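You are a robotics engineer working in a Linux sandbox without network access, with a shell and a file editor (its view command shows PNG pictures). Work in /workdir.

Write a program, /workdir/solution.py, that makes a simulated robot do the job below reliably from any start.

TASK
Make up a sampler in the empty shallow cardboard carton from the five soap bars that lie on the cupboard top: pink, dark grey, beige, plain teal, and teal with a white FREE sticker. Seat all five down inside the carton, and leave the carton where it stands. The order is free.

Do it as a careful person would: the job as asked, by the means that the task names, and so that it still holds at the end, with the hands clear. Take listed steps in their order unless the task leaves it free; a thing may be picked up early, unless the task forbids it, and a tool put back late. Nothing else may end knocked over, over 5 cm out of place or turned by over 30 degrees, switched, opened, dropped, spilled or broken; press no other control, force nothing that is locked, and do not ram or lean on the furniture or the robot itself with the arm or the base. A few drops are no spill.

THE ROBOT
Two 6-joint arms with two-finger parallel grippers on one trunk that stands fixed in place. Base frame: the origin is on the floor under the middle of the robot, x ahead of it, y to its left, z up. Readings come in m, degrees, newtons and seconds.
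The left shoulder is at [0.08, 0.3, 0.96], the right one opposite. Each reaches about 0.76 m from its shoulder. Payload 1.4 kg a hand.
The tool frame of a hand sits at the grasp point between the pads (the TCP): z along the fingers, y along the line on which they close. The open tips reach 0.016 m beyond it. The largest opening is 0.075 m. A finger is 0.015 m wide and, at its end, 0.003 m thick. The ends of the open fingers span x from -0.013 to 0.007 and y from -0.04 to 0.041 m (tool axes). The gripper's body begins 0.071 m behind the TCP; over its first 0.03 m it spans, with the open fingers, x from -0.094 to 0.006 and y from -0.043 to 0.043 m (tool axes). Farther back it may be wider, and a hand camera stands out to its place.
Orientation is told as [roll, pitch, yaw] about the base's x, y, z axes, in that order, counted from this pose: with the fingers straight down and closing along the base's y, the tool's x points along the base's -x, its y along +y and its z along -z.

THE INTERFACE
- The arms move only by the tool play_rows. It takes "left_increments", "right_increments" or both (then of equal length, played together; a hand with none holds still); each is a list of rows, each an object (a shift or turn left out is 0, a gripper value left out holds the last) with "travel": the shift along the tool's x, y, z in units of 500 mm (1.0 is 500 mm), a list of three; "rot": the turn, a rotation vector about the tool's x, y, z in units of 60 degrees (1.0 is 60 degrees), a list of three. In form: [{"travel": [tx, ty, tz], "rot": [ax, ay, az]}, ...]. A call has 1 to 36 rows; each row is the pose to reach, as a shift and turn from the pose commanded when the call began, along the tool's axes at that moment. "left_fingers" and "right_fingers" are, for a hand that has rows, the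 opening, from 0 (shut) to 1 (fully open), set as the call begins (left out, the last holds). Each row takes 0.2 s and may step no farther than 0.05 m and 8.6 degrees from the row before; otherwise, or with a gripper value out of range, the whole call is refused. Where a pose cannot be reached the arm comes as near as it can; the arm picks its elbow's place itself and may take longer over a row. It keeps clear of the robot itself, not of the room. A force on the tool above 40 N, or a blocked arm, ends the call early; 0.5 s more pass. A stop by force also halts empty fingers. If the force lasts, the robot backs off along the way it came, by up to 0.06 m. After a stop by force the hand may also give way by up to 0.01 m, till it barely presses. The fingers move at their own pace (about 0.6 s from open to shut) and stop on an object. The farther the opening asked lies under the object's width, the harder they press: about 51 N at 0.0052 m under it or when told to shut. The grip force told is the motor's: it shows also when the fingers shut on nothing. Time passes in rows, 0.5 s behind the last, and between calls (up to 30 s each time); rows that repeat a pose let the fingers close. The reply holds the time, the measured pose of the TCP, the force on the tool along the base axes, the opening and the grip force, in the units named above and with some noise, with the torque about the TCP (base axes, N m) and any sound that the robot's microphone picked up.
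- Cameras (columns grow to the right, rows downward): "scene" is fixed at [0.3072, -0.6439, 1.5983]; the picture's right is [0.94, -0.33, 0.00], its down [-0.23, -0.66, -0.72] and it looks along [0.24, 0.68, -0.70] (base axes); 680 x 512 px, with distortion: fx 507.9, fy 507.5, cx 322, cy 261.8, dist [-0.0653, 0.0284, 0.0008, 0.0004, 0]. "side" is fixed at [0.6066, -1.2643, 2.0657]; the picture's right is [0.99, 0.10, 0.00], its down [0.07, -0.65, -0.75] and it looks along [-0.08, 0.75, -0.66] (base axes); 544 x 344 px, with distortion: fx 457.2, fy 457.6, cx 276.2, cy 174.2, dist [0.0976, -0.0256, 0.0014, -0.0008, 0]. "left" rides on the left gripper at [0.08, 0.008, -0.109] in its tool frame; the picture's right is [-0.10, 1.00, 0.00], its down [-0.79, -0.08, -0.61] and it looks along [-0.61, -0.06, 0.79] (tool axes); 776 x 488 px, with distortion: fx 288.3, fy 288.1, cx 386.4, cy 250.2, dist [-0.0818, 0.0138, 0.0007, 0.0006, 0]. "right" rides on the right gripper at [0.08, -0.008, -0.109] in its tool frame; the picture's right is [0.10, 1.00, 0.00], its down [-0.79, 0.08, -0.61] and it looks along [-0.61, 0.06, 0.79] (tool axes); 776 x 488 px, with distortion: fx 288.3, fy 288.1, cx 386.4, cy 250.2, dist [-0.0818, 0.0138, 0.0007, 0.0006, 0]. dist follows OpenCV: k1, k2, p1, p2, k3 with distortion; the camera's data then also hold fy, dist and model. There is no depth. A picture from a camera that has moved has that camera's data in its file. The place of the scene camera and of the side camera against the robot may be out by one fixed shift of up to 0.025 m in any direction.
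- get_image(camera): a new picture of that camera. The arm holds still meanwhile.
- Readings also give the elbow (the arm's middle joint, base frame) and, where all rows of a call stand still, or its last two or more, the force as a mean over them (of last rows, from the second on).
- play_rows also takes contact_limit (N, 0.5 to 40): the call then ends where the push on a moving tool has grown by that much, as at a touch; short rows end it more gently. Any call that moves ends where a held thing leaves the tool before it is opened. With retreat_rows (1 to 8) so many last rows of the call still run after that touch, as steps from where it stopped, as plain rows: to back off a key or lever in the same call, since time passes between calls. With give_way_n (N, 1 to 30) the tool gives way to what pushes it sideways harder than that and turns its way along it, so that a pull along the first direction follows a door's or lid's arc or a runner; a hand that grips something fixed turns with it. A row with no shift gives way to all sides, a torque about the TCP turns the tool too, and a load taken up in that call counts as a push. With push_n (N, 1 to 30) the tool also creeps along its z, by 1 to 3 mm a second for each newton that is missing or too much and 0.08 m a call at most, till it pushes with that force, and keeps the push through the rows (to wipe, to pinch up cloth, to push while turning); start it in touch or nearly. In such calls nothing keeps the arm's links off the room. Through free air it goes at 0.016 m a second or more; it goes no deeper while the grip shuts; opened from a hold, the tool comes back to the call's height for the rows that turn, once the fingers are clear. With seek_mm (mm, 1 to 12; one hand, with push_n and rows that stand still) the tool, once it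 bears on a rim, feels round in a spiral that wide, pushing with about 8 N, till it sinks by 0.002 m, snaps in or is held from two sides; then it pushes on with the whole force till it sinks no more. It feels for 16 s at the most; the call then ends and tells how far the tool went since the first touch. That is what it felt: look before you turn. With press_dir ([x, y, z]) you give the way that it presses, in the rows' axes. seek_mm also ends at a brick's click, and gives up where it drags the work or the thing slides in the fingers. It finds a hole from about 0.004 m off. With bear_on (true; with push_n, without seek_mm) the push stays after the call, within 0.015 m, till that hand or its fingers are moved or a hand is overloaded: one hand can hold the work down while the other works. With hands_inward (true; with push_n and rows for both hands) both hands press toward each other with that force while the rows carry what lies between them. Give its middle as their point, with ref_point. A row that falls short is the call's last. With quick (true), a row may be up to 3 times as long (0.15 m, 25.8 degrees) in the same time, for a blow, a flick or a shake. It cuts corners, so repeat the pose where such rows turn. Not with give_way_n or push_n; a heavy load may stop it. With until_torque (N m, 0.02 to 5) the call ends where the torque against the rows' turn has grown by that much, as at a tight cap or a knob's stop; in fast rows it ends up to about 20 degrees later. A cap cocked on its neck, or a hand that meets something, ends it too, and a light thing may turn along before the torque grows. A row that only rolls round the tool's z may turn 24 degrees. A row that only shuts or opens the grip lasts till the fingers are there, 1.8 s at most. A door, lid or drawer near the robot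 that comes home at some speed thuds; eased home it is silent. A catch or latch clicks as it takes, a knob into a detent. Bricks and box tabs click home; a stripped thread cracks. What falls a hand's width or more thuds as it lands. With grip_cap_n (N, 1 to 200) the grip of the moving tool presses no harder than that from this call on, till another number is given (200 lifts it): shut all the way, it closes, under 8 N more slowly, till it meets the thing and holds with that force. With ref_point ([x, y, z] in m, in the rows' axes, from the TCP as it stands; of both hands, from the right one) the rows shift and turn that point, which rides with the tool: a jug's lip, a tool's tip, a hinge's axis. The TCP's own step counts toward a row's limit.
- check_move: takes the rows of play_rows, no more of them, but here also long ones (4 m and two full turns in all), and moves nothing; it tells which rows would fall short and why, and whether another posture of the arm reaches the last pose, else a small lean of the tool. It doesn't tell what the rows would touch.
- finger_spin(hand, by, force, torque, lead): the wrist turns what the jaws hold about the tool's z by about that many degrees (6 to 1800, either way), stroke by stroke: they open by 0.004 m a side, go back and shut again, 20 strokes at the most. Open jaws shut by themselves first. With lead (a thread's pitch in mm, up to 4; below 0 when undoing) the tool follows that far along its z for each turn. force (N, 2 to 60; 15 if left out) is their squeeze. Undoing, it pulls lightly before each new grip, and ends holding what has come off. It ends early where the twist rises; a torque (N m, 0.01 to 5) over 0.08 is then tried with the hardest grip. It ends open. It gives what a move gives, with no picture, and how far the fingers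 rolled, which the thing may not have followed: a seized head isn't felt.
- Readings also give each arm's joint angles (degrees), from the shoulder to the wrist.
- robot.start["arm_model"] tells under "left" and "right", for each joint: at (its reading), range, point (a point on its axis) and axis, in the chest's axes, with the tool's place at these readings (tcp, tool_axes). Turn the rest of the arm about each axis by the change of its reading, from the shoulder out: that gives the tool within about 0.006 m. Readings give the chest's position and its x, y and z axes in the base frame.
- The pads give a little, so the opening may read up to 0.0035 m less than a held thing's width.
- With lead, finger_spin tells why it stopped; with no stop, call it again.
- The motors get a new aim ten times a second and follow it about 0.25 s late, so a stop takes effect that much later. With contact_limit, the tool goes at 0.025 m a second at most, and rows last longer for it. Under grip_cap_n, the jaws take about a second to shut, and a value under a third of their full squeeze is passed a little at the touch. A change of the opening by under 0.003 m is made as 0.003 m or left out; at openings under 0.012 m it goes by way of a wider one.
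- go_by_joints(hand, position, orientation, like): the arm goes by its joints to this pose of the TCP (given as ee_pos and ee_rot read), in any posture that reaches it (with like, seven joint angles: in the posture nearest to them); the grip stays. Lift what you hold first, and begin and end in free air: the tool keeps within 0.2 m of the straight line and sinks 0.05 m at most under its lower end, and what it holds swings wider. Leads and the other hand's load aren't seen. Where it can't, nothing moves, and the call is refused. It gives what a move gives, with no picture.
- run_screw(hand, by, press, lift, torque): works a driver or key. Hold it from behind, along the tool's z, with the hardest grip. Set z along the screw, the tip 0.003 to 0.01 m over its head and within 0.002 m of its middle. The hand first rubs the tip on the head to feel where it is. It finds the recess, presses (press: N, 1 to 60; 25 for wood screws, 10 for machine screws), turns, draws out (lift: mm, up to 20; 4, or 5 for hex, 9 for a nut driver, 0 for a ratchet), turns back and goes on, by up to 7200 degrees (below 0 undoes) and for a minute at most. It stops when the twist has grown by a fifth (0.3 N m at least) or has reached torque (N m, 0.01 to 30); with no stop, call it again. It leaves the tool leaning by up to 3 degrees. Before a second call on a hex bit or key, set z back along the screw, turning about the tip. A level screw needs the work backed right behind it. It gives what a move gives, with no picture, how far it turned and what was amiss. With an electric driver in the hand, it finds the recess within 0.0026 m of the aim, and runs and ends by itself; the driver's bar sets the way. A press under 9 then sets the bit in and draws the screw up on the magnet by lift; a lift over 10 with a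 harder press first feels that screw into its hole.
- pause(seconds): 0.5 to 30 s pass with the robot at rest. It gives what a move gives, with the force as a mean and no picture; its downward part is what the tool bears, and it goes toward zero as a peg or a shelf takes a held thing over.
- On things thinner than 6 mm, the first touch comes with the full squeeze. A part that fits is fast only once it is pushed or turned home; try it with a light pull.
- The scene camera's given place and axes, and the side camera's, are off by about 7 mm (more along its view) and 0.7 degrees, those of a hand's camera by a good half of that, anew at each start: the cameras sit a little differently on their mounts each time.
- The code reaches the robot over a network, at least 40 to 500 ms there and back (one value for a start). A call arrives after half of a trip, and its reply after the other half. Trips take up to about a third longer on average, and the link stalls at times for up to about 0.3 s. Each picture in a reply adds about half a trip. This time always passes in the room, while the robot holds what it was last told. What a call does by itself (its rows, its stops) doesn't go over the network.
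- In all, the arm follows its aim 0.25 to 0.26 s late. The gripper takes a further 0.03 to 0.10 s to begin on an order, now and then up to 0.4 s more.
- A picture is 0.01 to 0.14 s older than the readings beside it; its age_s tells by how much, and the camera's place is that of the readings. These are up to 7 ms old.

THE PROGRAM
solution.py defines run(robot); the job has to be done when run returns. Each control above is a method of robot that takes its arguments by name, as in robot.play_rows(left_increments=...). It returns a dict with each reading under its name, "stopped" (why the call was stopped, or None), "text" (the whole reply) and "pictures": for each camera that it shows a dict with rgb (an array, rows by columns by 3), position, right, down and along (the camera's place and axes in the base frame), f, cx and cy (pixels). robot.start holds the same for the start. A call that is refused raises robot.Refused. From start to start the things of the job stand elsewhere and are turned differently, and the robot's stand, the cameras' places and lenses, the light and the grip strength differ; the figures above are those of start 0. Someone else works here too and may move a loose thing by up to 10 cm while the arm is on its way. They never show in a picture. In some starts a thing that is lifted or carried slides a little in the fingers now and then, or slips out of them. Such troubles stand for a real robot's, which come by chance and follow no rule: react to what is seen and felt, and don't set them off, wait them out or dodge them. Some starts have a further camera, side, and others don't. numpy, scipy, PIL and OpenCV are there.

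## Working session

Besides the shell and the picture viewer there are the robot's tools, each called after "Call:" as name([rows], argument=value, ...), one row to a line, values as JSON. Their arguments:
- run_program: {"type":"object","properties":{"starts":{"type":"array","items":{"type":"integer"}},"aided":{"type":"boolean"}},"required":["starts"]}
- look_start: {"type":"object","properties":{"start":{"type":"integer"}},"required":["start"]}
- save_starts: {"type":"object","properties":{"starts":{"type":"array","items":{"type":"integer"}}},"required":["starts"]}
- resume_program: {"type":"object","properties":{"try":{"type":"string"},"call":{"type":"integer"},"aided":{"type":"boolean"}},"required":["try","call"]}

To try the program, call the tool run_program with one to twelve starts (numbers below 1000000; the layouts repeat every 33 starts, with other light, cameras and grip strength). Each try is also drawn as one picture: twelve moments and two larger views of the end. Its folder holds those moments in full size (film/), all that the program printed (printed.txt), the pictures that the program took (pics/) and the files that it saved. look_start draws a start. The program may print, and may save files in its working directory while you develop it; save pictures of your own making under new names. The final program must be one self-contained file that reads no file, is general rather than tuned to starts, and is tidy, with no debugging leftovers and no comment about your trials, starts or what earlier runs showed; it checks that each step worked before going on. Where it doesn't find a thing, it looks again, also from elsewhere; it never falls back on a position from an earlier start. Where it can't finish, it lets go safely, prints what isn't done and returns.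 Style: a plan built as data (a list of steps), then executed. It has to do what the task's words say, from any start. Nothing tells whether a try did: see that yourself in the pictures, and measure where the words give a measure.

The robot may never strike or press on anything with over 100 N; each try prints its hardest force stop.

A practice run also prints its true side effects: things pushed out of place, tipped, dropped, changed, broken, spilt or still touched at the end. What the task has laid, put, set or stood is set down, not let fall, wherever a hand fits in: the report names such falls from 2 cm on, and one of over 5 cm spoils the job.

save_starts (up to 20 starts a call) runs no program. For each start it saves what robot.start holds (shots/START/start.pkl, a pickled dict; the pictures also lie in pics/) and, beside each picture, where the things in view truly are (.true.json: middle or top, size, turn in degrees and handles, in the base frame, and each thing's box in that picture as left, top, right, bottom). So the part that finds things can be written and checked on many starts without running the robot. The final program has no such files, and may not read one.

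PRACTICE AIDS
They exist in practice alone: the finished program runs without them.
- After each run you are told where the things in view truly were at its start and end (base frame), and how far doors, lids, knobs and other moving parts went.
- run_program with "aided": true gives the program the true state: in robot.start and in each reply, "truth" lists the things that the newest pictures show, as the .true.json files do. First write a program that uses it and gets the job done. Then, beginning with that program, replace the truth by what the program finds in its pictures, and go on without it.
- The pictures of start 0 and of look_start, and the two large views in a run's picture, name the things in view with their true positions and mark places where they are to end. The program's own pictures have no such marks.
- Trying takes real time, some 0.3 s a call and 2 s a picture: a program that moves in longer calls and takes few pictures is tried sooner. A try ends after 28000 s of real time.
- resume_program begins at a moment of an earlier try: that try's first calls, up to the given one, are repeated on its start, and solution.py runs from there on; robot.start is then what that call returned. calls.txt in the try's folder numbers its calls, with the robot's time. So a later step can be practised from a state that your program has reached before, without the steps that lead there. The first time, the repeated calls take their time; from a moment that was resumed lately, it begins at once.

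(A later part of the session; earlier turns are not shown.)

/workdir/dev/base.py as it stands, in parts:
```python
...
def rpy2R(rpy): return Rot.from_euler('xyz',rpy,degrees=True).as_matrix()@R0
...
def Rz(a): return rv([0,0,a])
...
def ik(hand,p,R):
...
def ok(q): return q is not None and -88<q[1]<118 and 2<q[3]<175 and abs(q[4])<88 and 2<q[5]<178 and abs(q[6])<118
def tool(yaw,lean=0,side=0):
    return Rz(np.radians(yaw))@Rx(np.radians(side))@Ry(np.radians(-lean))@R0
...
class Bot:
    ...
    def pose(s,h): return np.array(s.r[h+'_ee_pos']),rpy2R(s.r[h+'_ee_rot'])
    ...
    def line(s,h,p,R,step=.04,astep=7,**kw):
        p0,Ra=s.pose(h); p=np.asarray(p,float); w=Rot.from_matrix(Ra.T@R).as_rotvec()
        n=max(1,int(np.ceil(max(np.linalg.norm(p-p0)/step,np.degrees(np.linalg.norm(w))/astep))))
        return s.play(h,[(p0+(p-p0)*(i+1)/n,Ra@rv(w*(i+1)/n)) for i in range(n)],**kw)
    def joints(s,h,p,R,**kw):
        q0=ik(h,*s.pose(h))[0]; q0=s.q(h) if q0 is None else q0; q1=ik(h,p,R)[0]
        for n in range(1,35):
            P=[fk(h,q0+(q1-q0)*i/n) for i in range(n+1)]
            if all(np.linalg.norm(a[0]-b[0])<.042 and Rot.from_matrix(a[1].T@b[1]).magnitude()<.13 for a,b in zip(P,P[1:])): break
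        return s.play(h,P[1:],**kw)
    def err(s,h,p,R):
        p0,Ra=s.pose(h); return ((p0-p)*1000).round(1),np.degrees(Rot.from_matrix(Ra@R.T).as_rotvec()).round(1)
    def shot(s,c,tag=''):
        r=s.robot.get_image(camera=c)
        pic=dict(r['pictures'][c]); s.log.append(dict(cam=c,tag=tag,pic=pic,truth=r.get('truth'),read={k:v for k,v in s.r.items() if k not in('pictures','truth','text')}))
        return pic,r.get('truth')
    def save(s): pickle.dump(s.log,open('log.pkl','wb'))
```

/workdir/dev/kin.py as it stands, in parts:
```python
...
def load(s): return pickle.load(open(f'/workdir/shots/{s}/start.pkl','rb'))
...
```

View /workdir/view/a.png

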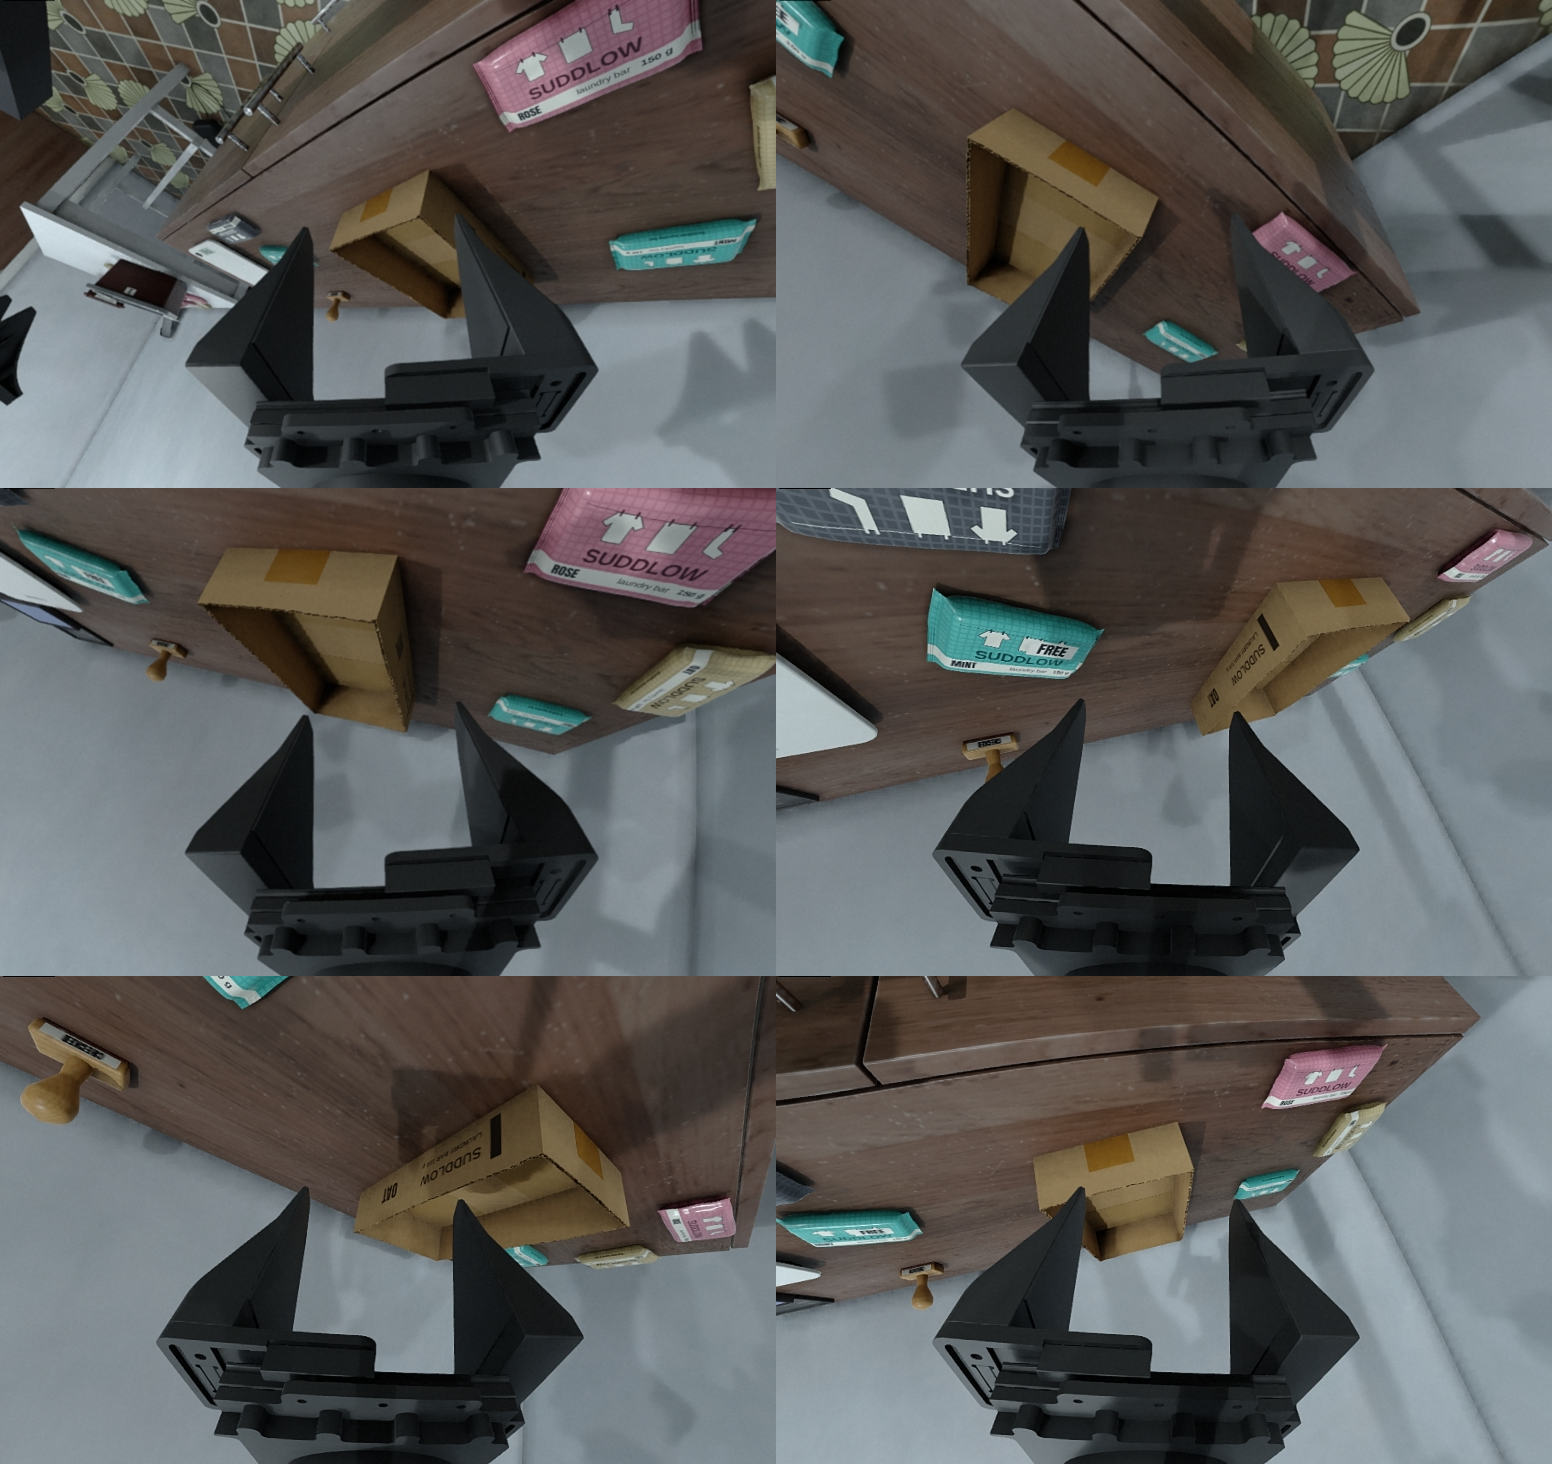

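```bash
cd /workdir; cat > dev/cam.py <<'E'
import numpy as np, cv2, pickle
from base import *
class Cam:
    def __init__(s,pic):
        s.rgb=pic['rgb']; s.p=np.array(pic['position'],float)
        s.R=Rot.from_matrix(np.column_stack([pic['right'],pic['down'],pic['along']])).as_matrix()
        s.K=np.array([[pic['f'],0,pic['cx']],[0,pic.get('fy',pic['f']),pic['cy']],[0,0,1]]); s.d=np.array(pic.get('dist',[0]*5),float)
    def projc(s,X):
        z=np.maximum(X[...,2],1e-3); x=X[...,0]/z; y=X[...,1]/z; r=np.minimum(x*x+y*y,6); k1,k2,p1,p2,k3=s.d
        g=1+r*(k1+r*(k2+r*k3))
        return np.stack([s.K[0,0]*(x*g+2*p1*x*y+p2*(r+2*x*x))+s.K[0,2], s.K[1,1]*(y*g+p1*(r+2*y*y)+2*p2*x*y)+s.K[1,2]],-1)
    def proj(s,X): return s.projc((np.asarray(X)-s.p)@s.R)
    def ray(s,uv):
        n=cv2.undistortPointsIter(np.asarray(uv,float).reshape(-1,1,2),s.K,s.d,None,None,(3,50,1e-9)).reshape(-1,2)
        return np.c_[n,np.ones(len(n))]@s.R.T
    def onplane(s,uv,z):
        r=s.ray(uv); return s.p+r*((z-s.p[2])/r[:,2])[:,None]
def boxedges(t):
    h=np.array(t['size'])/2; R=Rz(np.radians(t['yaw'])); E=[]
    for ax in range(3):
        for a in(-1,1):
            for b in(-1,1):
                P=np.zeros((12,3)); P[:,ax]=np.linspace(-1,1,12); P[:,(ax+1)%3]=a; P[:,(ax+2)%3]=b
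                E.append((P*h)@R.T+t['centre'])
    return E
def draw(im,c,E,col=(0,255,0),sc=1):
    for P in E:
        if (((P-c.p)@c.R)[:,2]<.02).any(): continue
        cv2.polylines(im,[(((c.proj(P)+.5)*sc-.5)*16).astype(np.int32)],False,col,1,cv2.LINE_AA,4)
E
python3 - <<'E'
import sys; sys.path.insert(0,'/workdir/dev')
from cam import *
L=pickle.load(open('runs/003_start0/log.pkl','rb'))
ims=[]
for i in (2,4,17,24):
    c=Cam(L[i]['pic']); im=c.rgb[:,:,::-1].copy()
    for t in L[i]['truth']:
        if 'soap' in t['name']: draw(im,c,boxedges(t))
    h=L[i]['cam']; p=np.array(L[i]['read'][h+'_ee_pos']); R=rpy2R(L[i]['read'][h+'_ee_rot'])
    print(R.T@(c.p-p), (R.T@c.R).round(4).T.tolist())
    for sy in(-1,1):
        draw(im,c,[np.array([[.007,sy*.0375,-.055],[.007,sy*.0375,.016],[-.002,sy*.0375,.016],[-.013,sy*.0375,0],[-.04,sy*.0375,-.03],[-.09,sy*.0375,-.05]])@R.T+p, np.array([[.007,sy*.0385,.016],[.007,sy*.066,-.047],[.007,sy*.066,-.06]])@R.T+p],(0,0,255))
    ims.append(im)
cv2.imwrite('/workdir/view/a.png',np.vstack([np.hstack(ims[:2]),np.hstack(ims[2:4])]))
E
```

```text
[ 0.07949433  0.00831742 -0.10956191] [[-0.0986, 0.9951, 0.0011], [-0.7863, -0.0772, -0.613], [-0.6099, -0.0613, 0.7901]]
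[ 0.07978712  0.00754118 -0.1092421 ] [[-0.0979, 0.9952, 0.002], [-0.787, -0.0761, -0.6123], [-0.6092, -0.0615, 0.7906]]
[ 0.07981221 -0.00763231 -0.10963964] [[0.0978, 0.9952, 0.0018], [-0.7867, 0.0784, -0.6124], [-0.6096, 0.0585, 0.7906]]
[ 0.08020439 -0.00786674 -0.10978579] [[0.0977, 0.9952, 0.0007], [-0.7872, 0.0777, -0.6117], [-0.6089, 0.0592, 0.7911]]
```

View /workdir/view/a.png

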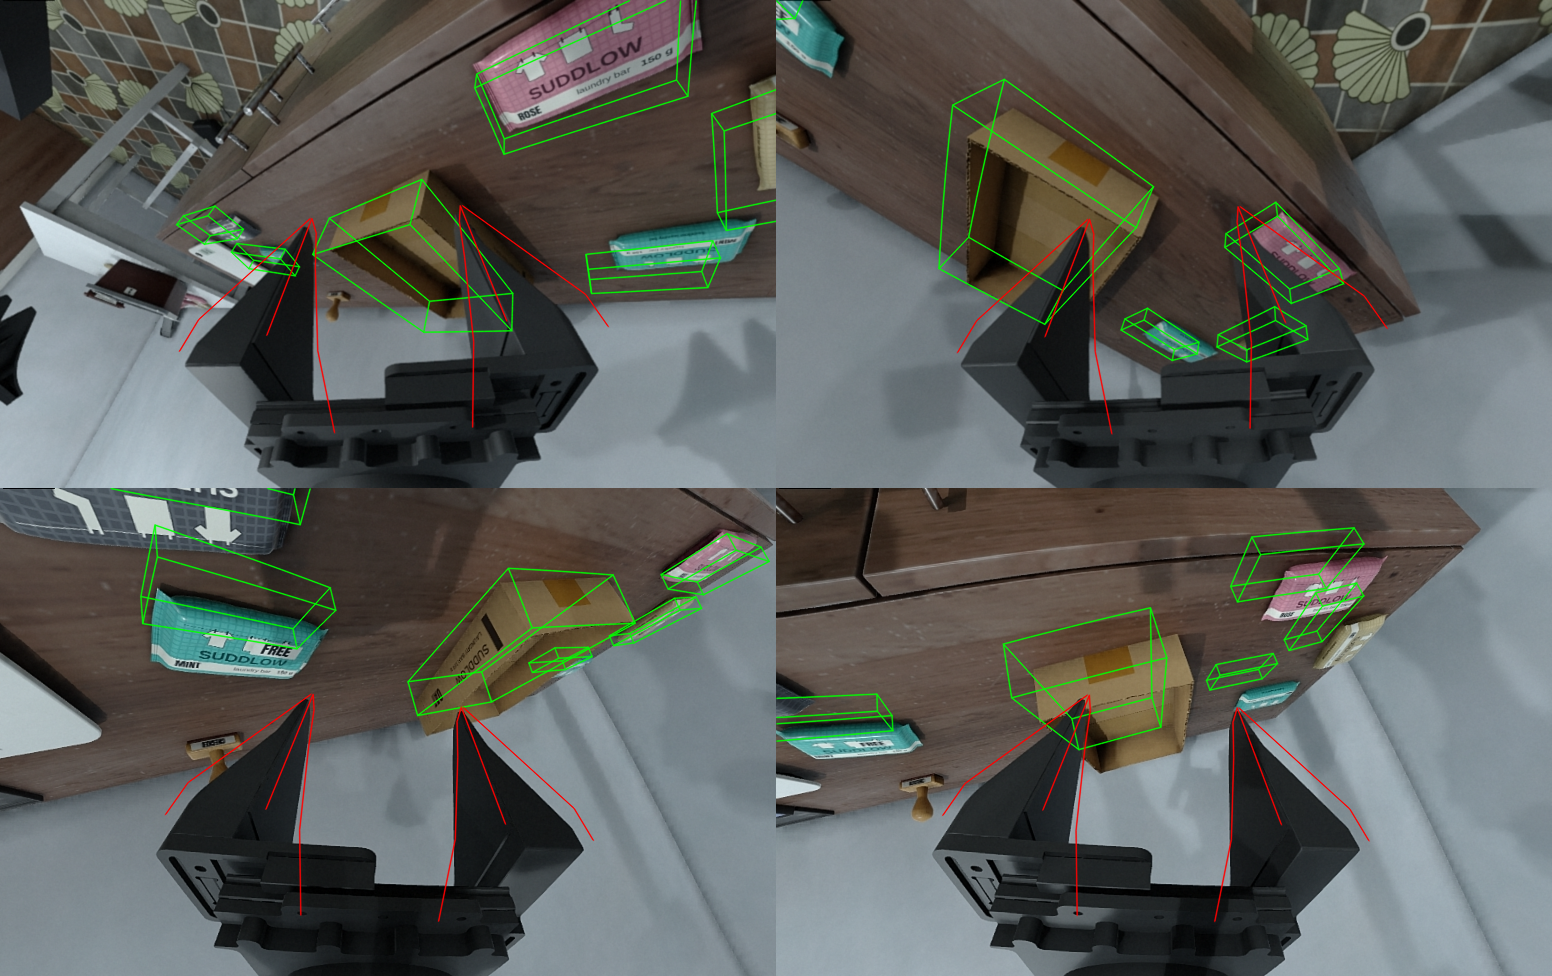

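```bash
cd /workdir; python3 - <<'E'
import sys; sys.path.insert(0,'/workdir/dev')
from cam import *
L=pickle.load(open('runs/003_start0/log.pkl','rb'))
a=L[2]['pic']['rgb'][0:150,460:720,::-1]; b=L[17]['pic']['rgb'][80:210,130:350,::-1]; c=L[24]['pic']['rgb'][130:300,240:440,::-1]; d=L[4]['pic']['rgb'][100:320,180:400,::-1]
f=lambda x,w,h: cv2.copyMakeBorder(cv2.resize(x,None,fx=w/x.shape[1],fy=w/x.shape[1],interpolation=cv2.INTER_CUBIC)[:h],0,max(0,h-int(round(x.shape[0]*w/x.shape[1]))),0,0,0)[:h]
im=np.vstack([np.hstack([f(a,780,460),f(b,780,460)]),np.hstack([f(c,780,700),f(d,780,700)])])
cv2.imwrite('view/a.png',(255*(im/255.)**0.7).astype(np.uint8))
E
```

```text
(no output)
```

View /workdir/view/a.png

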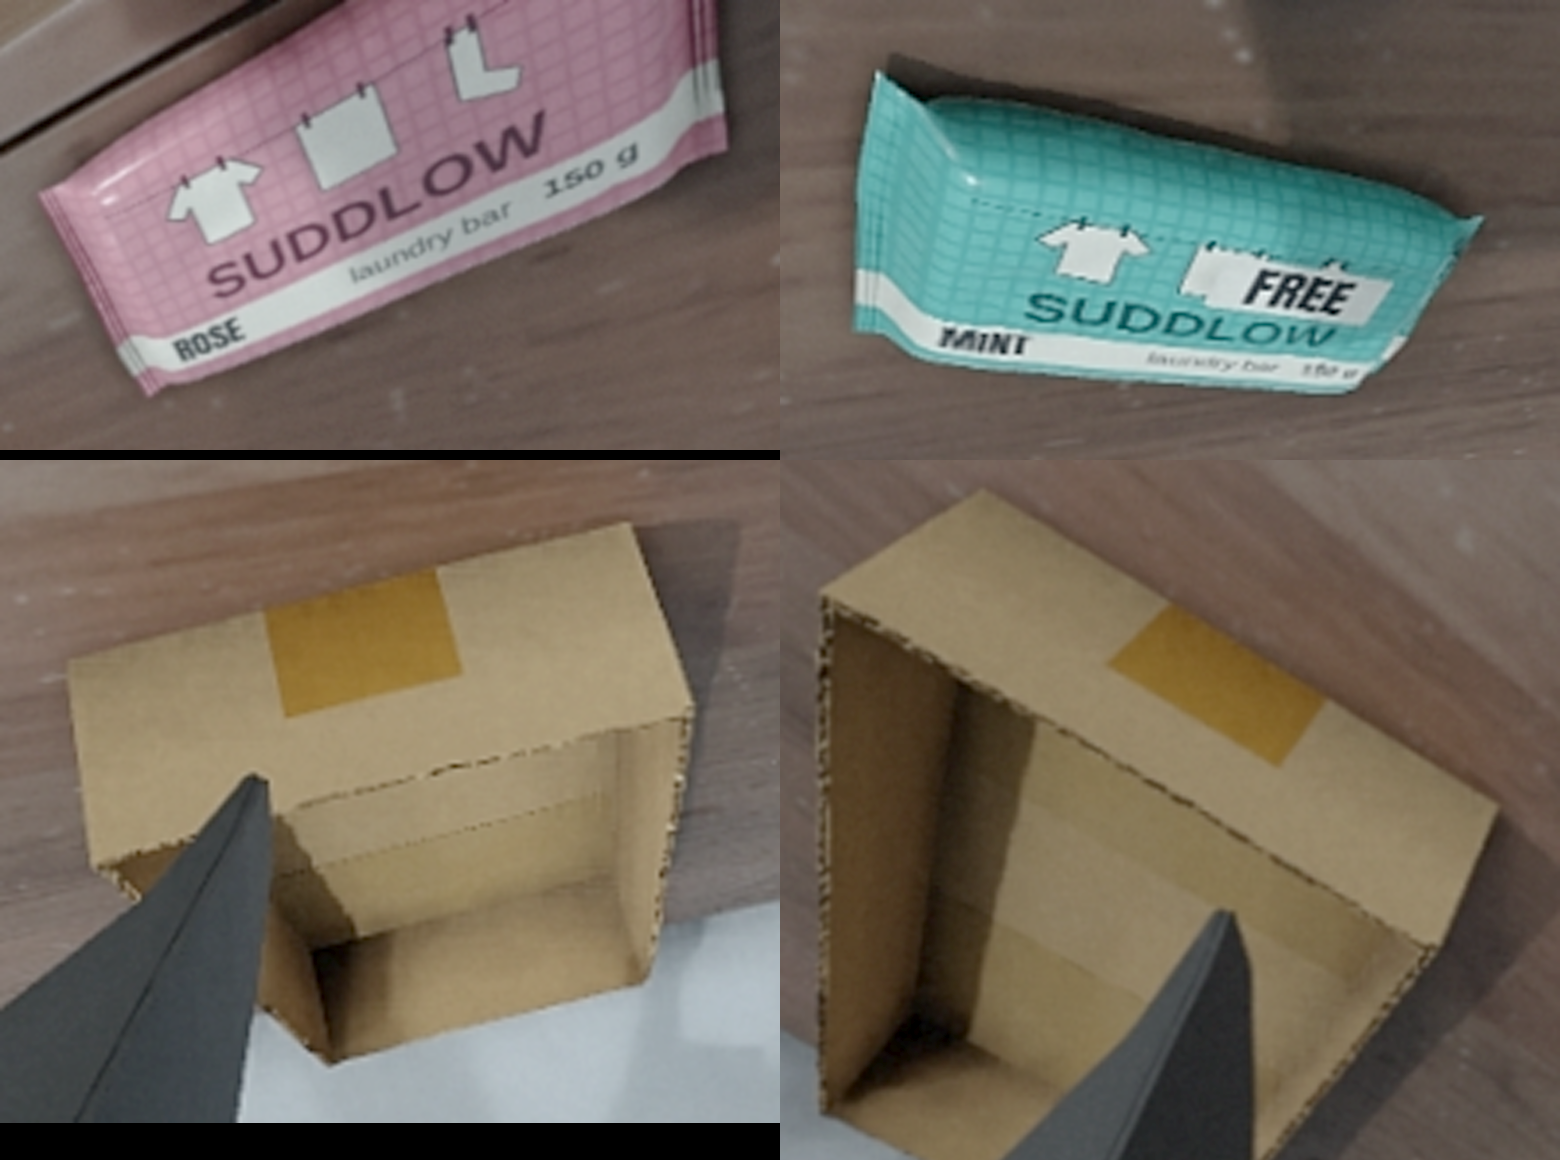

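```bash
cd /workdir; cat > dev/probe3.py <<'E'
def run(robot):
    b=Bot(robot); rng=np.random.default_rng(int(abs(robot.start['left_ee_pos'][0])*1e4))
    tr=robot.start['truth']; cart=[t for t in tr if t['name']=='soap carton'][0]
    bars=[t for t in tr if 'soap bar' in t['name']]
    for h in('left','right'):
        p,R=b.pose(h); b.line(h,p+[0,0,.08],R)
    for h,s in(('left',1),('right',-1)):
        b.joints(h,[.28,.45*s,1.12],tool(25*s,35))
    b.shot('scene')
    if 'side' in robot.start['pictures']: b.shot('side')
    for h,s in(('left',1),('right',-1)):
        mine=[t for t in bars if t['centre'][1]*s>0]
        todo=[(t,'near') for t in mine]*2+[(t,'far') for t in mine]+[(cart,'far')]*5
        for t,kind in todo:
          for k in range(4000):
            R=tool(rng.uniform(-130,130),rng.uniform(-20,25+k/100),rng.uniform(-25,25))
            v=R@np.array([rng.uniform(-.45,-.2),rng.uniform(-.2,.2),1]); v/=np.linalg.norm(v)
            dist=rng.uniform(.18,.24) if kind=='near' else rng.uniform(.26,.4)
            c=np.array(t['centre'])-v*dist; p=c-R@[.08,0,-.109]
            q,d=ik(h,p,R)
            if not ok(q) or d>.505 or abs(q[4])>80 or abs(q[6])>108 or p[0]<.33 or p[1]*s<-.08 or abs(p[1])>.42: continue
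            if c[2]<.99 or p[2]<.945 : continue
            if p[2]<.985 and np.linalg.norm(p[:2]-cart['centre'][:2])<.22: continue
            break
          else: continue
          p0,Ra=b.pose(h)
          if p0[2]<.98: b.line(h,p0+[-.01,0,.04],Ra)
          b.joints(h,p,R,hold=2)
          print(h,q.round(0),round(d,3),b.err(h,p,R))
          b.shot(h)
        p0,Ra=b.pose(h)
        b.joints(h,[.28,.45*s,1.12],tool(25*s,35))
    b.save()
E
cat dev/base.py dev/probe3.py > solution.py
```

```text
(no output)
```

Call:
run_program(starts=[7,12,14,8], aided=true)

```text
start 7: the program ran to its end; ended at 118 s after 66 calls; force stops 0; side effects: none; picture: runs/004_start7/film.png
truly, at the start (base frame, m): soap bar middle [0.441, 0.267, 0.87], turned -129.0 degrees; soap carton middle [0.507, 0.04, 0.891], turned 169.0 degrees; soap bar middle [0.453, -0.273, 0.87], turned -23.0 degrees; soap bar middle [0.419, 0.411, 0.87], turned -30.0 degrees; soap bar middle [0.623, 0.347, 0.87], turned 159.0 degrees; stickered soap bar middle [0.403, -0.134, 0.87], turned -165.0 degrees; right cupboard door middle [0.331, -0.374, 0.67], turned to 0.0 degrees (shut 0.0, open 108.0); kitchen scale tare button middle [0.414, -0.515, 0.879], slid to -0.0 (shut 0.0, open 0.002); left cupboard door middle [0.331, 0.174, 0.67], turned to 0.0 degrees (shut 0.0, open 108.0); kitchen scale middle [0.5, -0.46, 0.869], turned -90.0 degrees; rubber stamp middle [0.702, -0.3, 0.899], turned -90.0 degrees
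truly, at the end (base frame, m): soap bar middle [0.441, 0.267, 0.87], turned -129.0 degrees; soap carton middle [0.507, 0.04, 0.891], turned 169.0 degrees; soap bar middle [0.453, -0.273, 0.87], turned -23.0 degrees; soap bar middle [0.419, 0.411, 0.87], turned -30.0 degrees; soap bar middle [0.623, 0.347, 0.87], turned 159.0 degrees; stickered soap bar middle [0.403, -0.134, 0.87], turned -165.0 degrees; kitchen scale tare button middle [0.414, -0.515, 0.879], slid to -0.0 (shut 0.0, open 0.002); kitchen scale middle [0.5, -0.46, 0.869], turned -90.0 degrees
truly, parts that move: right cupboard door turns from 0 (shut) to 108 (open) degrees: 0 at the start, 0 to 0 on the way, 0 at the end; kitchen scale tare button slides from 0 (shut) to 2 (open) mm: -0 at the start, -0 to -0 on the way, -0 at the end; left cupboard door turns from 0 (shut) to 108 (open) degrees: 0 at the start, 0 to 0 on the way, 0 at the end
  97.  60.] 0.329 (array([3.4, 2.9, 6.7]), array([ 0.1, -0.9, -0.5]))
left [ -7.  13.   0.  95.  57.  94. -12.] 0.392 (array([-3. , -0.9, -4.7]), array([0.3, 0.3, 0.4]))
left [  1.  42.   0.  51.  61.  86. -81.] 0.489 (array([-6.1,  2.2, 12.3]), array([ 0.2, -0.5,  0.5]))
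left [  6.  17.   0.  87.  63. 104.  25.] 0.413 (array([ 5.3,  0.2, -6.8]), array([-0.3,  0.5, -0.7]))
left [-17.   8.   0. 102.  49.  91. -19.] 0.37 (array([-2. ,  0.4,  3.4]), array([ 0.2, -0.5,  0.7]))
left [  -2.   45.    0.   49.   72.   87. -100.] 0.492 (array([-0.4,  1.9, 11.3]), array([ 0. , -0.9, -0.1]))
left [ -1.  -5.   0. 101.  65.  72. -76.] 0.373 (array([-1. ,  0.9, -2.9]), array([ 0.3,  1.2, -0.4]))
left [ -7.  -4.   0. 108.  54. 101.  47.] 0.353 (array([ 0.7, -3.9,  0.5]), array([-0.6, -0.1, -0.5]))
left [  5.  25.   0.  63.  67.  97. -97.] 0.47 (array([-0.6,  5.7,  2.5]), array([ 0.2, -1. ,  1. ]))
left [ 18.  31.   0.  59.  66.  67. -88.] 0.477 (array([-2.8,  0.3,  4.8]), array([ 0.2,  0.2, -0.5]))
left [27. 25.  0. 60. 72. 88. 35.] 0.475 (array([ 2.6, -3.1, -9.6]), array([-0.1,  1. ,  0. ]))
left [27.  1.  0. 94. 56. 98. 70.] 0.396 (array([-1.9, -1.3,  1.2]), array([ 0. ,  0.1, -0.1]))
left [19. 26.  0. 62. 77. 78. 48.] 0.472 (array([-0.7,  1.9,  5.7]), array([-0.1, -1.2,  0.3]))
left [25. 26.  0. 61. 71. 89. 28.] 0.473 (array([-1.5,  1. , -1. ]), array([-0.4,  0.8,  0.1]))
right [ 13.  28.   0.  71.  71. 112.  38.] 0.453 (array([-4.9,  3.8,  5.6]), array([0.6, 0. , 0.6]))
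right [ 16.  29.   0.  70.  78.  72. -32.] 0.456 (array([ 2.1, -3.3,  5.7]), array([-0.5, -1.2, -0.4]))
right [ 28.   6.   0. 108.  49. 114. -70.] 0.351 (array([1.7, 1.7, 4.9]), array([ 0.6, -0.6, -0.8]))
right [ 33.   5.   0. 108.  41. 100. -37.] 0.35 (array([-1.2, -0.4, 10.2]), array([-0.3, -1.2, -0.2]))
right [-10.  -9.   0.  97.  67.  73.  11.] 0.386 (array([ 0.4, -1.4,  0.2]), array([-0.1,  0.3,  0.2]))
right [ 21.   3.   0.  87.  76.  85. -80.] 0.414 (array([0.2, 0.3, 6.7]), array([ 1.1, -0.6, -0.7]))
right [41. 33.  0. 56. 63. 94. 36.] 0.481 (array([-1.8, -3.6, -1. ]), array([-0.8,  0.5,  0.8]))
right [41. 27.  0. 47. 77. 92. 44.] 0.494 (array([ 4.4,  6.3, -9.1]), array([-0.2, -0.3, -0.5]))
right [ 22.  14.   0.  70.  74.  69. -84.] 0.456 (array([-2.6, -0.5,  3.6]), array([ 0.1, -0.3,  0.1]))
right [ 40.  29.   0.  54.  75. 103.  74.] 0.484 (array([-1.3, -1.7,  4.5]), array([0.8, 0. , 0. ]))
right [ 48.  21.   0.  70.  65. 108.  78.] 0.456 (array([-0. ,  2.7, -3.6]), array([-0.9,  0.8,  0.1]))

start 12: the program ran to its end; ended at 130 s after 67 calls; force stops 0; side effects: none; picture: runs/004_start12/film.png
truly, at the start (base frame, m): soap bar middle [0.439, 0.201, 0.87], turned 162.0 degrees; soap carton middle [0.564, 0.012, 0.891], turned 169.0 degrees; soap bar middle [0.546, -0.308, 0.87], turned 100.0 degrees; soap bar middle [0.456, 0.338, 0.87], turned 56.0 degrees; soap bar middle [0.63, 0.202, 0.87], turned -50.0 degrees; stickered soap bar middle [0.457, -0.184, 0.87], turned -172.0 degrees; right cupboard door middle [0.381, -0.424, 0.67], turned to 0.0 degrees (shut 0.0, open 108.0); kitchen scale middle [0.55, -0.51, 0.869], turned -90.0 degrees; kitchen scale tare button middle [0.464, -0.565, 0.879], slid to -0.0 (shut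 0.0, open 0.002); left cupboard door middle [0.381, 0.124, 0.67], turned to 0.0 degrees (shut 0.0, open 108.0); rubber stamp middle [0.752, -0.35, 0.899], turned -90.0 degrees
truly, at the end (base frame, m): soap bar middle [0.439, 0.201, 0.87], turned 162.0 degrees; soap carton middle [0.564, 0.012, 0.891], turned 169.0 degrees; soap bar middle [0.546, -0.308, 0.87], turned 100.0 degrees; soap bar middle [0.456, 0.338, 0.87], turned 56.0 degrees; soap bar middle [0.63, 0.202, 0.87], turned -50.0 degrees; stickered soap bar middle [0.457, -0.184, 0.87], turned -172.0 degrees; kitchen scale tare button middle [0.464, -0.565, 0.879], slid to -0.0 (shut 0.0, open 0.002); kitchen scale middle [0.55, -0.51, 0.869], turned -90.0 degrees
truly, parts that move: right cupboard door turns from 0 (shut) to 108 (open) degrees: 0 at the start, 0 to 0 on the way, 0 at the end; kitchen scale tare button slides from 0 (shut) to 2 (open) mm: -0 at the start, -0 to -0 on the way, -0 at the end; left cupboard door turns from 0 (shut) to 108 (open) degrees: 0 at the start, 0 to 0 on the way, 0 at the end
-1. 16.  0. 94. 68. 76. 82.] 0.395 (array([ 0.1, -0.5,  4.3]), array([ 0.4, -0.9,  0.1]))
left [-9. 20.  0. 81. 66. 91. 79.] 0.43 (array([ 2.9, -3.2,  6.7]), array([-0.6, -0.8, -0.6]))
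left [-3. 51.  0. 41. 73. 82. 73.] 0.501 (array([-0.2,  5.8, -1.9]), array([0.7, 0.2, 0.6]))
left [12. 19.  0. 86. 60. 96. 29.] 0.417 (array([-28.8,  -3.8,   7.7]), array([-1.5,  7.4, -0.3]))
left [ -9.  -7.   0. 121.  45.  97.  98.] 0.308 (array([ 0.8, -1.2,  5.7]), array([ 0.1, -0.4, -0.4]))
left [ -1.  44.   0.  54.  70.  80. 108.] 0.484 (array([0.1, 5.7, 5.5]), array([ 0.8, -0.5,  0.2]))
left [-4. 18.  0. 84. 73. 69. 22.] 0.423 (array([-2.1, -1.2, -7.1]), array([-0.3,  1.4, -0.1]))
left [-17.  17.   0.  79.  76.  65. -26.] 0.435 (array([ 1. , -2.7, -3.2]), array([-0.1,  0.1,  0.2]))
left [ -8.  18.   0.  77.  65.  67. -95.] 0.44 (array([-3.2,  1.6,  7.6]), array([-0.5, -0.6,  0.1]))
left [31. 40.  0. 47. 67. 92. 11.] 0.495 (array([-0.9,  1.5,  4. ]), array([-0.1, -0.7, -0.8]))
left [ 27.  37.   0.  52.  65.  82. -69.] 0.488 (array([  0.1,  -2.4, -11.2]), array([1. , 1. , 0.9]))
left [ 35.  31.   0.  48.  77.  96. -21.] 0.494 (array([0.5, 0.3, 1.9]), array([-0.4, -0.2, -0.6]))
left [ 21.  23.   0.  67.  70.  77. -86.] 0.463 (array([0.5, 2.1, 1.6]), array([0.3, 0.2, 0.5]))
left [30. 21.  0. 60. 77. 91. 82.] 0.475 (array([ 1. ,  0.8, -4.1]), array([-0.4,  0.1, -0.4]))
right [  1.  31.   0.  75.  59. 112. 106.] 0.445 (array([-3. ,  4.4,  5.2]), array([0.1, 0.1, 0.4]))
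right [  21.    2.    0.  113.   40.   89. -105.] 0.334 (array([ 3.1, -2.2,  6.4]), array([-0. , -0.9, -0.9]))
right [-6. 23.  0. 86. 46. 93. 88.] 0.416 (array([-1.3,  2.4,  6.4]), array([-0.1, -0.6,  0.6]))
right [ 20.  12.   0. 101.  41.  91. -46.] 0.374 (array([ 3.6, -2.5,  6.3]), array([ 0.1, -0.5, -0.9]))
right [ 13.  15.   0.  88.  54. 105.  -4.] 0.411 (array([-3. ,  2.4,  7.3]), array([ 0.4, -0.9,  0.6]))
right [ 11.  -3.   0. 104.  51.  80.  21.] 0.363 (array([ 5.2, -0.3, -3.7]), array([-0.8,  0.5, -0.2]))
right [ 36.  36.   0.  49.  70.  96. -70.] 0.492 (array([-1.5, -1.3,  7.1]), array([ 1.1, -0.4, -0.9]))
right [13. 44.  0. 39. 79. 68. 84.] 0.503 (array([-1. ,  1.3, -1.5]), array([-0.9, -0.4,  0.8]))
right [ 35.  31.   0.  63.  64.  91. -95.] 0.469 (array([ 1.5, -0.9, -7.7]), array([ 0. ,  1.5, -0.5]))
right [27. 25.  0. 65. 64. 88. 61.] 0.466 (array([-1.7,  1.4, -1.1]), array([-0.4, -0.3,  0.6]))
right [ 29.  24.   0.  46.  79.  82. -54.] 0.496 (array([ 0.6, -2.9,  5.3]), array([ 0.6, -0.6, -0.9]))

start 14: the program ran to its end; ended at 129 s after 68 calls; force stops 0; side effects: none; picture: runs/004_start14/film.png
truly, at the start (base frame, m): soap bar middle [0.536, 0.222, 0.87], turned 71.0 degrees; soap carton middle [0.5, 0.01, 0.891], turned -90.0 degrees; soap bar middle [0.521, -0.318, 0.87], turned 4.0 degrees; soap bar middle [0.557, 0.343, 0.87], turned 179.0 degrees; soap bar middle [0.665, 0.165, 0.87], turned 84.0 degrees; stickered soap bar middle [0.468, -0.211, 0.87], turned -154.0 degrees; right cupboard door middle [0.381, -0.424, 0.67], turned to 0.0 degrees (shut 0.0, open 108.0); kitchen scale middle [0.55, -0.51, 0.869], turned -90.0 degrees; left cupboard door middle [0.381, 0.124, 0.67], turned to 0.0 degrees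 (shut 0.0, open 108.0); rubber stamp middle [0.752, -0.35, 0.899], turned -90.0 degrees
truly, at the end (base frame, m): soap bar middle [0.536, 0.222, 0.87], turned 71.0 degrees; soap carton middle [0.5, 0.01, 0.891], turned -90.0 degrees; soap bar middle [0.521, -0.318, 0.87], turned 4.0 degrees; soap bar middle [0.557, 0.343, 0.87], turned 179.0 degrees; soap bar middle [0.665, 0.165, 0.87], turned 84.0 degrees; stickered soap bar middle [0.468, -0.211, 0.87], turned -154.0 degrees; kitchen scale tare button middle [0.464, -0.565, 0.879], slid to -0.0 (shut 0.0, open 0.002); kitchen scale middle [0.55, -0.51, 0.869], turned -90.0 degrees
truly, parts that move: right cupboard door turns from 0 (shut) to 108 (open) degrees: 0 at the start, 0 to 0 on the way, 0 at the end; left cupboard door turns from 0 (shut) to 108 (open) degrees: 0 at the start, 0 to 0 on the way, 0 at the end; kitchen scale tare button slides from 0 (shut) to 2 (open) mm: -0 at the start, -0 to -0 on the way, -0 at the end
73. 72.  6.] 0.489 (array([2.1, 1.8, 6.2]), array([ 0.8, -1.3, -0.1]))
left [  -9.   33.    0.   72.   58.   70. -100.] 0.452 (array([-0.6, -1.7, -9.7]), array([-0.4,  1.7, -0.3]))
left [-1. 49.  0. 46. 67. 72. 89.] 0.496 (array([ 0.6,  0.7, 14.4]), array([-0.3, -1.5, -0. ]))
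left [-3. 26.  0. 83. 41. 74. 18.] 0.424 (array([-0.8, -4.1, -9.1]), array([-0.3,  1.9, -0.1]))
left [ -4.  46.   0.  44.  76. 102.  39.] 0.499 (array([ 1.5,  0.7, 12.1]), array([ 0. , -1.6, -0.6]))
left [ 6. 52.  0. 40. 64. 92. 98.] 0.503 (array([-34.5,   4.3, -21.1]), array([0.2, 7.5, 0.6]))
left [ -2.  -6.   0.  95.  67.  72. -78.] 0.391 (array([-1. , -1.9,  4.9]), array([-0.2,  0.1,  0.4]))
left [ -6.  23.   0.  69.  70.  74. -63.] 0.458 (array([ 1. , -1.5,  2.8]), array([-0.1, -1.5, -1.1]))
left [  9.  31.   0.  49.  76.  81. -79.] 0.492 (array([0.2, 0.6, 1.9]), array([-0.9,  0.6,  0.9]))
left [ 47.  24.   0.  57.  80. 101.  -0.] 0.479 (array([ 0.3,  0.4, -7.4]), array([ 1. ,  0.7, -0.6]))
left [29. 23.  0. 73. 59. 86. 85.] 0.448 (array([-0. ,  1. , -1.5]), array([ 0.5, -0. ,  0.2]))
left [39. 36.  0. 48. 73. 97. 21.] 0.493 (array([-0.3,  1.3,  7.3]), array([-1.6, -0.6,  0.5]))
left [ 30.  15.   0.  65.  79.  77. -74.] 0.466 (array([ 3.1, -3.5, -4.7]), array([ 1.3,  0.4, -0.1]))
left [ 31.   6.   0.  83.  68.  86. -81.] 0.425 (array([-1.7,  0.5,  1.3]), array([-0.6,  0.7, -0.2]))
right [  9.  20.   0.  90.  50. 101. -25.] 0.407 (array([-1.5, -0.3,  2.7]), array([ 0.2, -0.3, -0.1]))
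right [  2.  23.   0.  83.  75.  84. 107.] 0.426 (array([-0.4,  0.6,  8. ]), array([-0.7, -1.2,  0.6]))
right [  4.  21.   0.  84.  57. 112.  89.] 0.423 (array([ 1. , -0.4,  5.9]), array([ 1. , -0.6, -0.7]))
right [ 5. 28.  0. 79. 54. 78.  9.] 0.435 (array([ 1.2, -2.9, 11.2]), array([-0.6, -1.2, -0.4]))
right [-18.  21.   0.  67.  74.  75.  15.] 0.462 (array([0.2, 0.1, 0. ]), array([0. , 0. , 0.7]))
right [ 16.  17.   0.  79.  68. 100.  46.] 0.434 (array([1. , 1.8, 6.2]), array([ 0.7, -0.5,  0.1]))
right [ 26.  24.   0.  72.  69.  80. 102.] 0.451 (array([ 1.1, -2. ,  2.7]), array([-0.6, -1. , -0.3]))
right [ 41.  28.   0.  60.  64. 101. -28.] 0.476 (array([-1.5, -0.3, -0.2]), array([ 0.5,  0.9, -0.3]))
right [ 50.  29.   0.  54.  73. 107.  -1.] 0.486 (array([ 0.5,  1.6, -1.8]), array([ 0.1, -0.4,  0.6]))
right [ 26.   7.   0.  93.  54.  82. 100.] 0.397 (array([ 0.4,  0.7, -2.7]), array([-0.9,  0.2, -0.1]))
right [29. 16.  0. 81. 57. 87. 43.] 0.429 (array([-0.4, -2.2,  4. ]), array([ 1.2, -0.1, -0.7]))

start 8: the program ran to its end; ended at 95 s after 63 calls; force stops 0; side effects: none; picture: runs/004_start8/film.png
truly, at the start (base frame, m): soap bar middle [0.497, 0.145, 0.87], turned -5.0 degrees; soap carton middle [0.5, -0.04, 0.891], turned -90.0 degrees; soap bar middle [0.459, -0.397, 0.87], turned 38.0 degrees; soap bar middle [0.446, 0.28, 0.87], turned -19.0 degrees; soap bar middle [0.657, 0.07, 0.87], turned 124.0 degrees; stickered soap bar middle [0.508, -0.25, 0.87], turned 72.0 degrees; right cupboard door middle [0.381, -0.474, 0.67], turned to 0.0 degrees (shut 0.0, open 108.0); kitchen scale middle [0.55, -0.56, 0.869], turned -90.0 degrees; kitchen scale tare button middle [0.464, -0.615, 0.879], slid to -0.0 (shut 0.0,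 open 0.002); left cupboard door middle [0.381, 0.074, 0.67], turned to 0.0 degrees (shut 0.0, open 108.0); rubber stamp middle [0.752, -0.4, 0.899], turned -90.0 degrees
truly, at the end (base frame, m): soap bar middle [0.575, 0.176, 0.87], turned -1.0 degrees; soap carton middle [0.5, -0.04, 0.891], turned -90.0 degrees; soap bar middle [0.459, -0.397, 0.87], turned 38.0 degrees; soap bar middle [0.446, 0.28, 0.87], turned -19.0 degrees; soap bar middle [0.657, 0.07, 0.87], turned 124.0 degrees; stickered soap bar middle [0.508, -0.25, 0.87], turned 72.0 degrees; kitchen scale tare button middle [0.464, -0.615, 0.879], slid to -0.0 (shut 0.0, open 0.002); kitchen scale middle [0.55, -0.56, 0.869], turned -90.0 degrees
truly, parts that move: right cupboard door turns from 0 (shut) to 108 (open) degrees: 0 at the start, 0 to 0 on the way, 0 at the end; kitchen scale tare button slides from 0 (shut) to 2 (open) mm: -0 at the start, -0 to -0 on the way, -0 at the end; left cupboard door turns from 0 (shut) to 108 (open) degrees: 0 at the start, 0 to 0 on the way, 0 at the end
left [ 14.  12.   0. 100.  44.  73. -76.] 0.376 (array([ 1.3, -0.2,  8.1]), array([ 0.1, -0.8,  0.2]))
left [  0.  21.   0.  86.  67. 101.  75.] 0.418 (array([-0.7, -3.5,  8.4]), array([-0.7, -0.9, -0.6]))
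left [20. 50.  0. 40. 49. 92. 43.] 0.503 (array([ 1. ,  3.6, 14.1]), array([ 0.1, -1.5,  0.8]))
left [14. 37.  0. 62. 67. 87. -6.] 0.472 (array([ 2.4,  0.1, -8.2]), array([ 0.5,  0.7, -0.5]))
left [ -2.   5.   0. 109.  46.  99.  82.] 0.35 (array([-1.4, -2.4,  6.6]), array([-0.8, -0.5, -0.2]))
left [ 17.   0.   0. 104.  54.  92.  95.] 0.364 (array([1.7, 2.8, 0.1]), array([ 0.7, -0.1,  0.2]))
left [13. 12.  0. 74. 79. 96. 59.] 0.446 (array([-3.1, -3.4,  3.6]), array([-0.9, -0.7,  0.1]))
left [19. 37.  0. 41. 80. 90. 87.] 0.502 (array([2.2, 2.4, 3.8]), array([ 0.7, -0.3,  0.1]))
left [39. 22.  0. 67. 60. 94. 44.] 0.461 (array([ 0.6, -2.9, -8.5]), array([-0.1,  1.4,  0.2]))
left [ 48.  37.   0.  44.  80. 112.  80.] 0.498 (array([-2.1,  2. ,  8.2]), array([-0.5, -1.2, -0.6]))
left [ 39.  24.   0.  45.  79.  90. -48.] 0.497 (array([  2.4,  -2.7, -10.5]), array([1.1, 1.1, 0.4]))
left [ 42.  34.   0.  56.  65.  92. -59.] 0.481 (array([-3. ,  2.9, 12.3]), array([-1.2, -1. ,  0.1]))
left [ 23.   8.   0.  77.  72.  70. -96.] 0.44 (array([ 3.3, -4.5, -3.9]), array([ 0.9,  0.1, -0.1]))
right [-28.  17.   0.  91.  59.  79.  81.] 0.403 (array([-1.7, -1.1,  5.5]), array([-0.7, -0.7,  0.2]))
right [  4.  33.   0.  64.  80. 101.  87.] 0.467 (array([-1. ,  3.6,  9.2]), array([ 0.4, -1.4,  0.3]))
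right [-17.  18.   0.  93.  54. 103.  90.] 0.399 (array([-3.1, -0.4,  2.2]), array([-0.1,  1.2,  0.3]))
right [ 13.  18.   0.  87.  52.  95. -71.] 0.415 (array([ 0.6, -7.2,  8.4]), array([-0.7, -0.6, -0.9]))
right [-21.   3.   0.  87.  70.  84.  53.] 0.415 (array([ 5.3,  1.4, -3.4]), array([-0.3,  0.2,  1. ]))
right [-1.  4.  0. 93. 64. 92. 67.] 0.397 (array([-2.9,  1.4, -1.9]), array([0.9, 0.2, 0.2]))
right [ 44.  17.   0.  72.  70. 106. -20.] 0.452 (array([ 0.5, -1. ,  1.8]), array([ 0.3, -0.4, -0.9]))
right [ 31.  -0.   0.  93.  60.  83. -45.] 0.399 (array([1.5, 1.3, 0.4]), array([-1.1,  0.2, -0.1]))
right [ 28.   1.   0.  88.  62.  77. -68.] 0.411 (array([-1.2, -1.4, -5.1]), array([0.1, 0.5, 0. ]))
right [ 43.  25.   0.  58.  76. 101. -41.] 0.478 (array([-0.3,  1.1,  6. ]), array([ 0.7, -0.7,  0.8]))
right [30. 16.  0. 74. 66. 92. 78.] 0.446 (array([ 0.6, -0.2, -2.1]), array([-0.9,  0.5,  0. ]))
```

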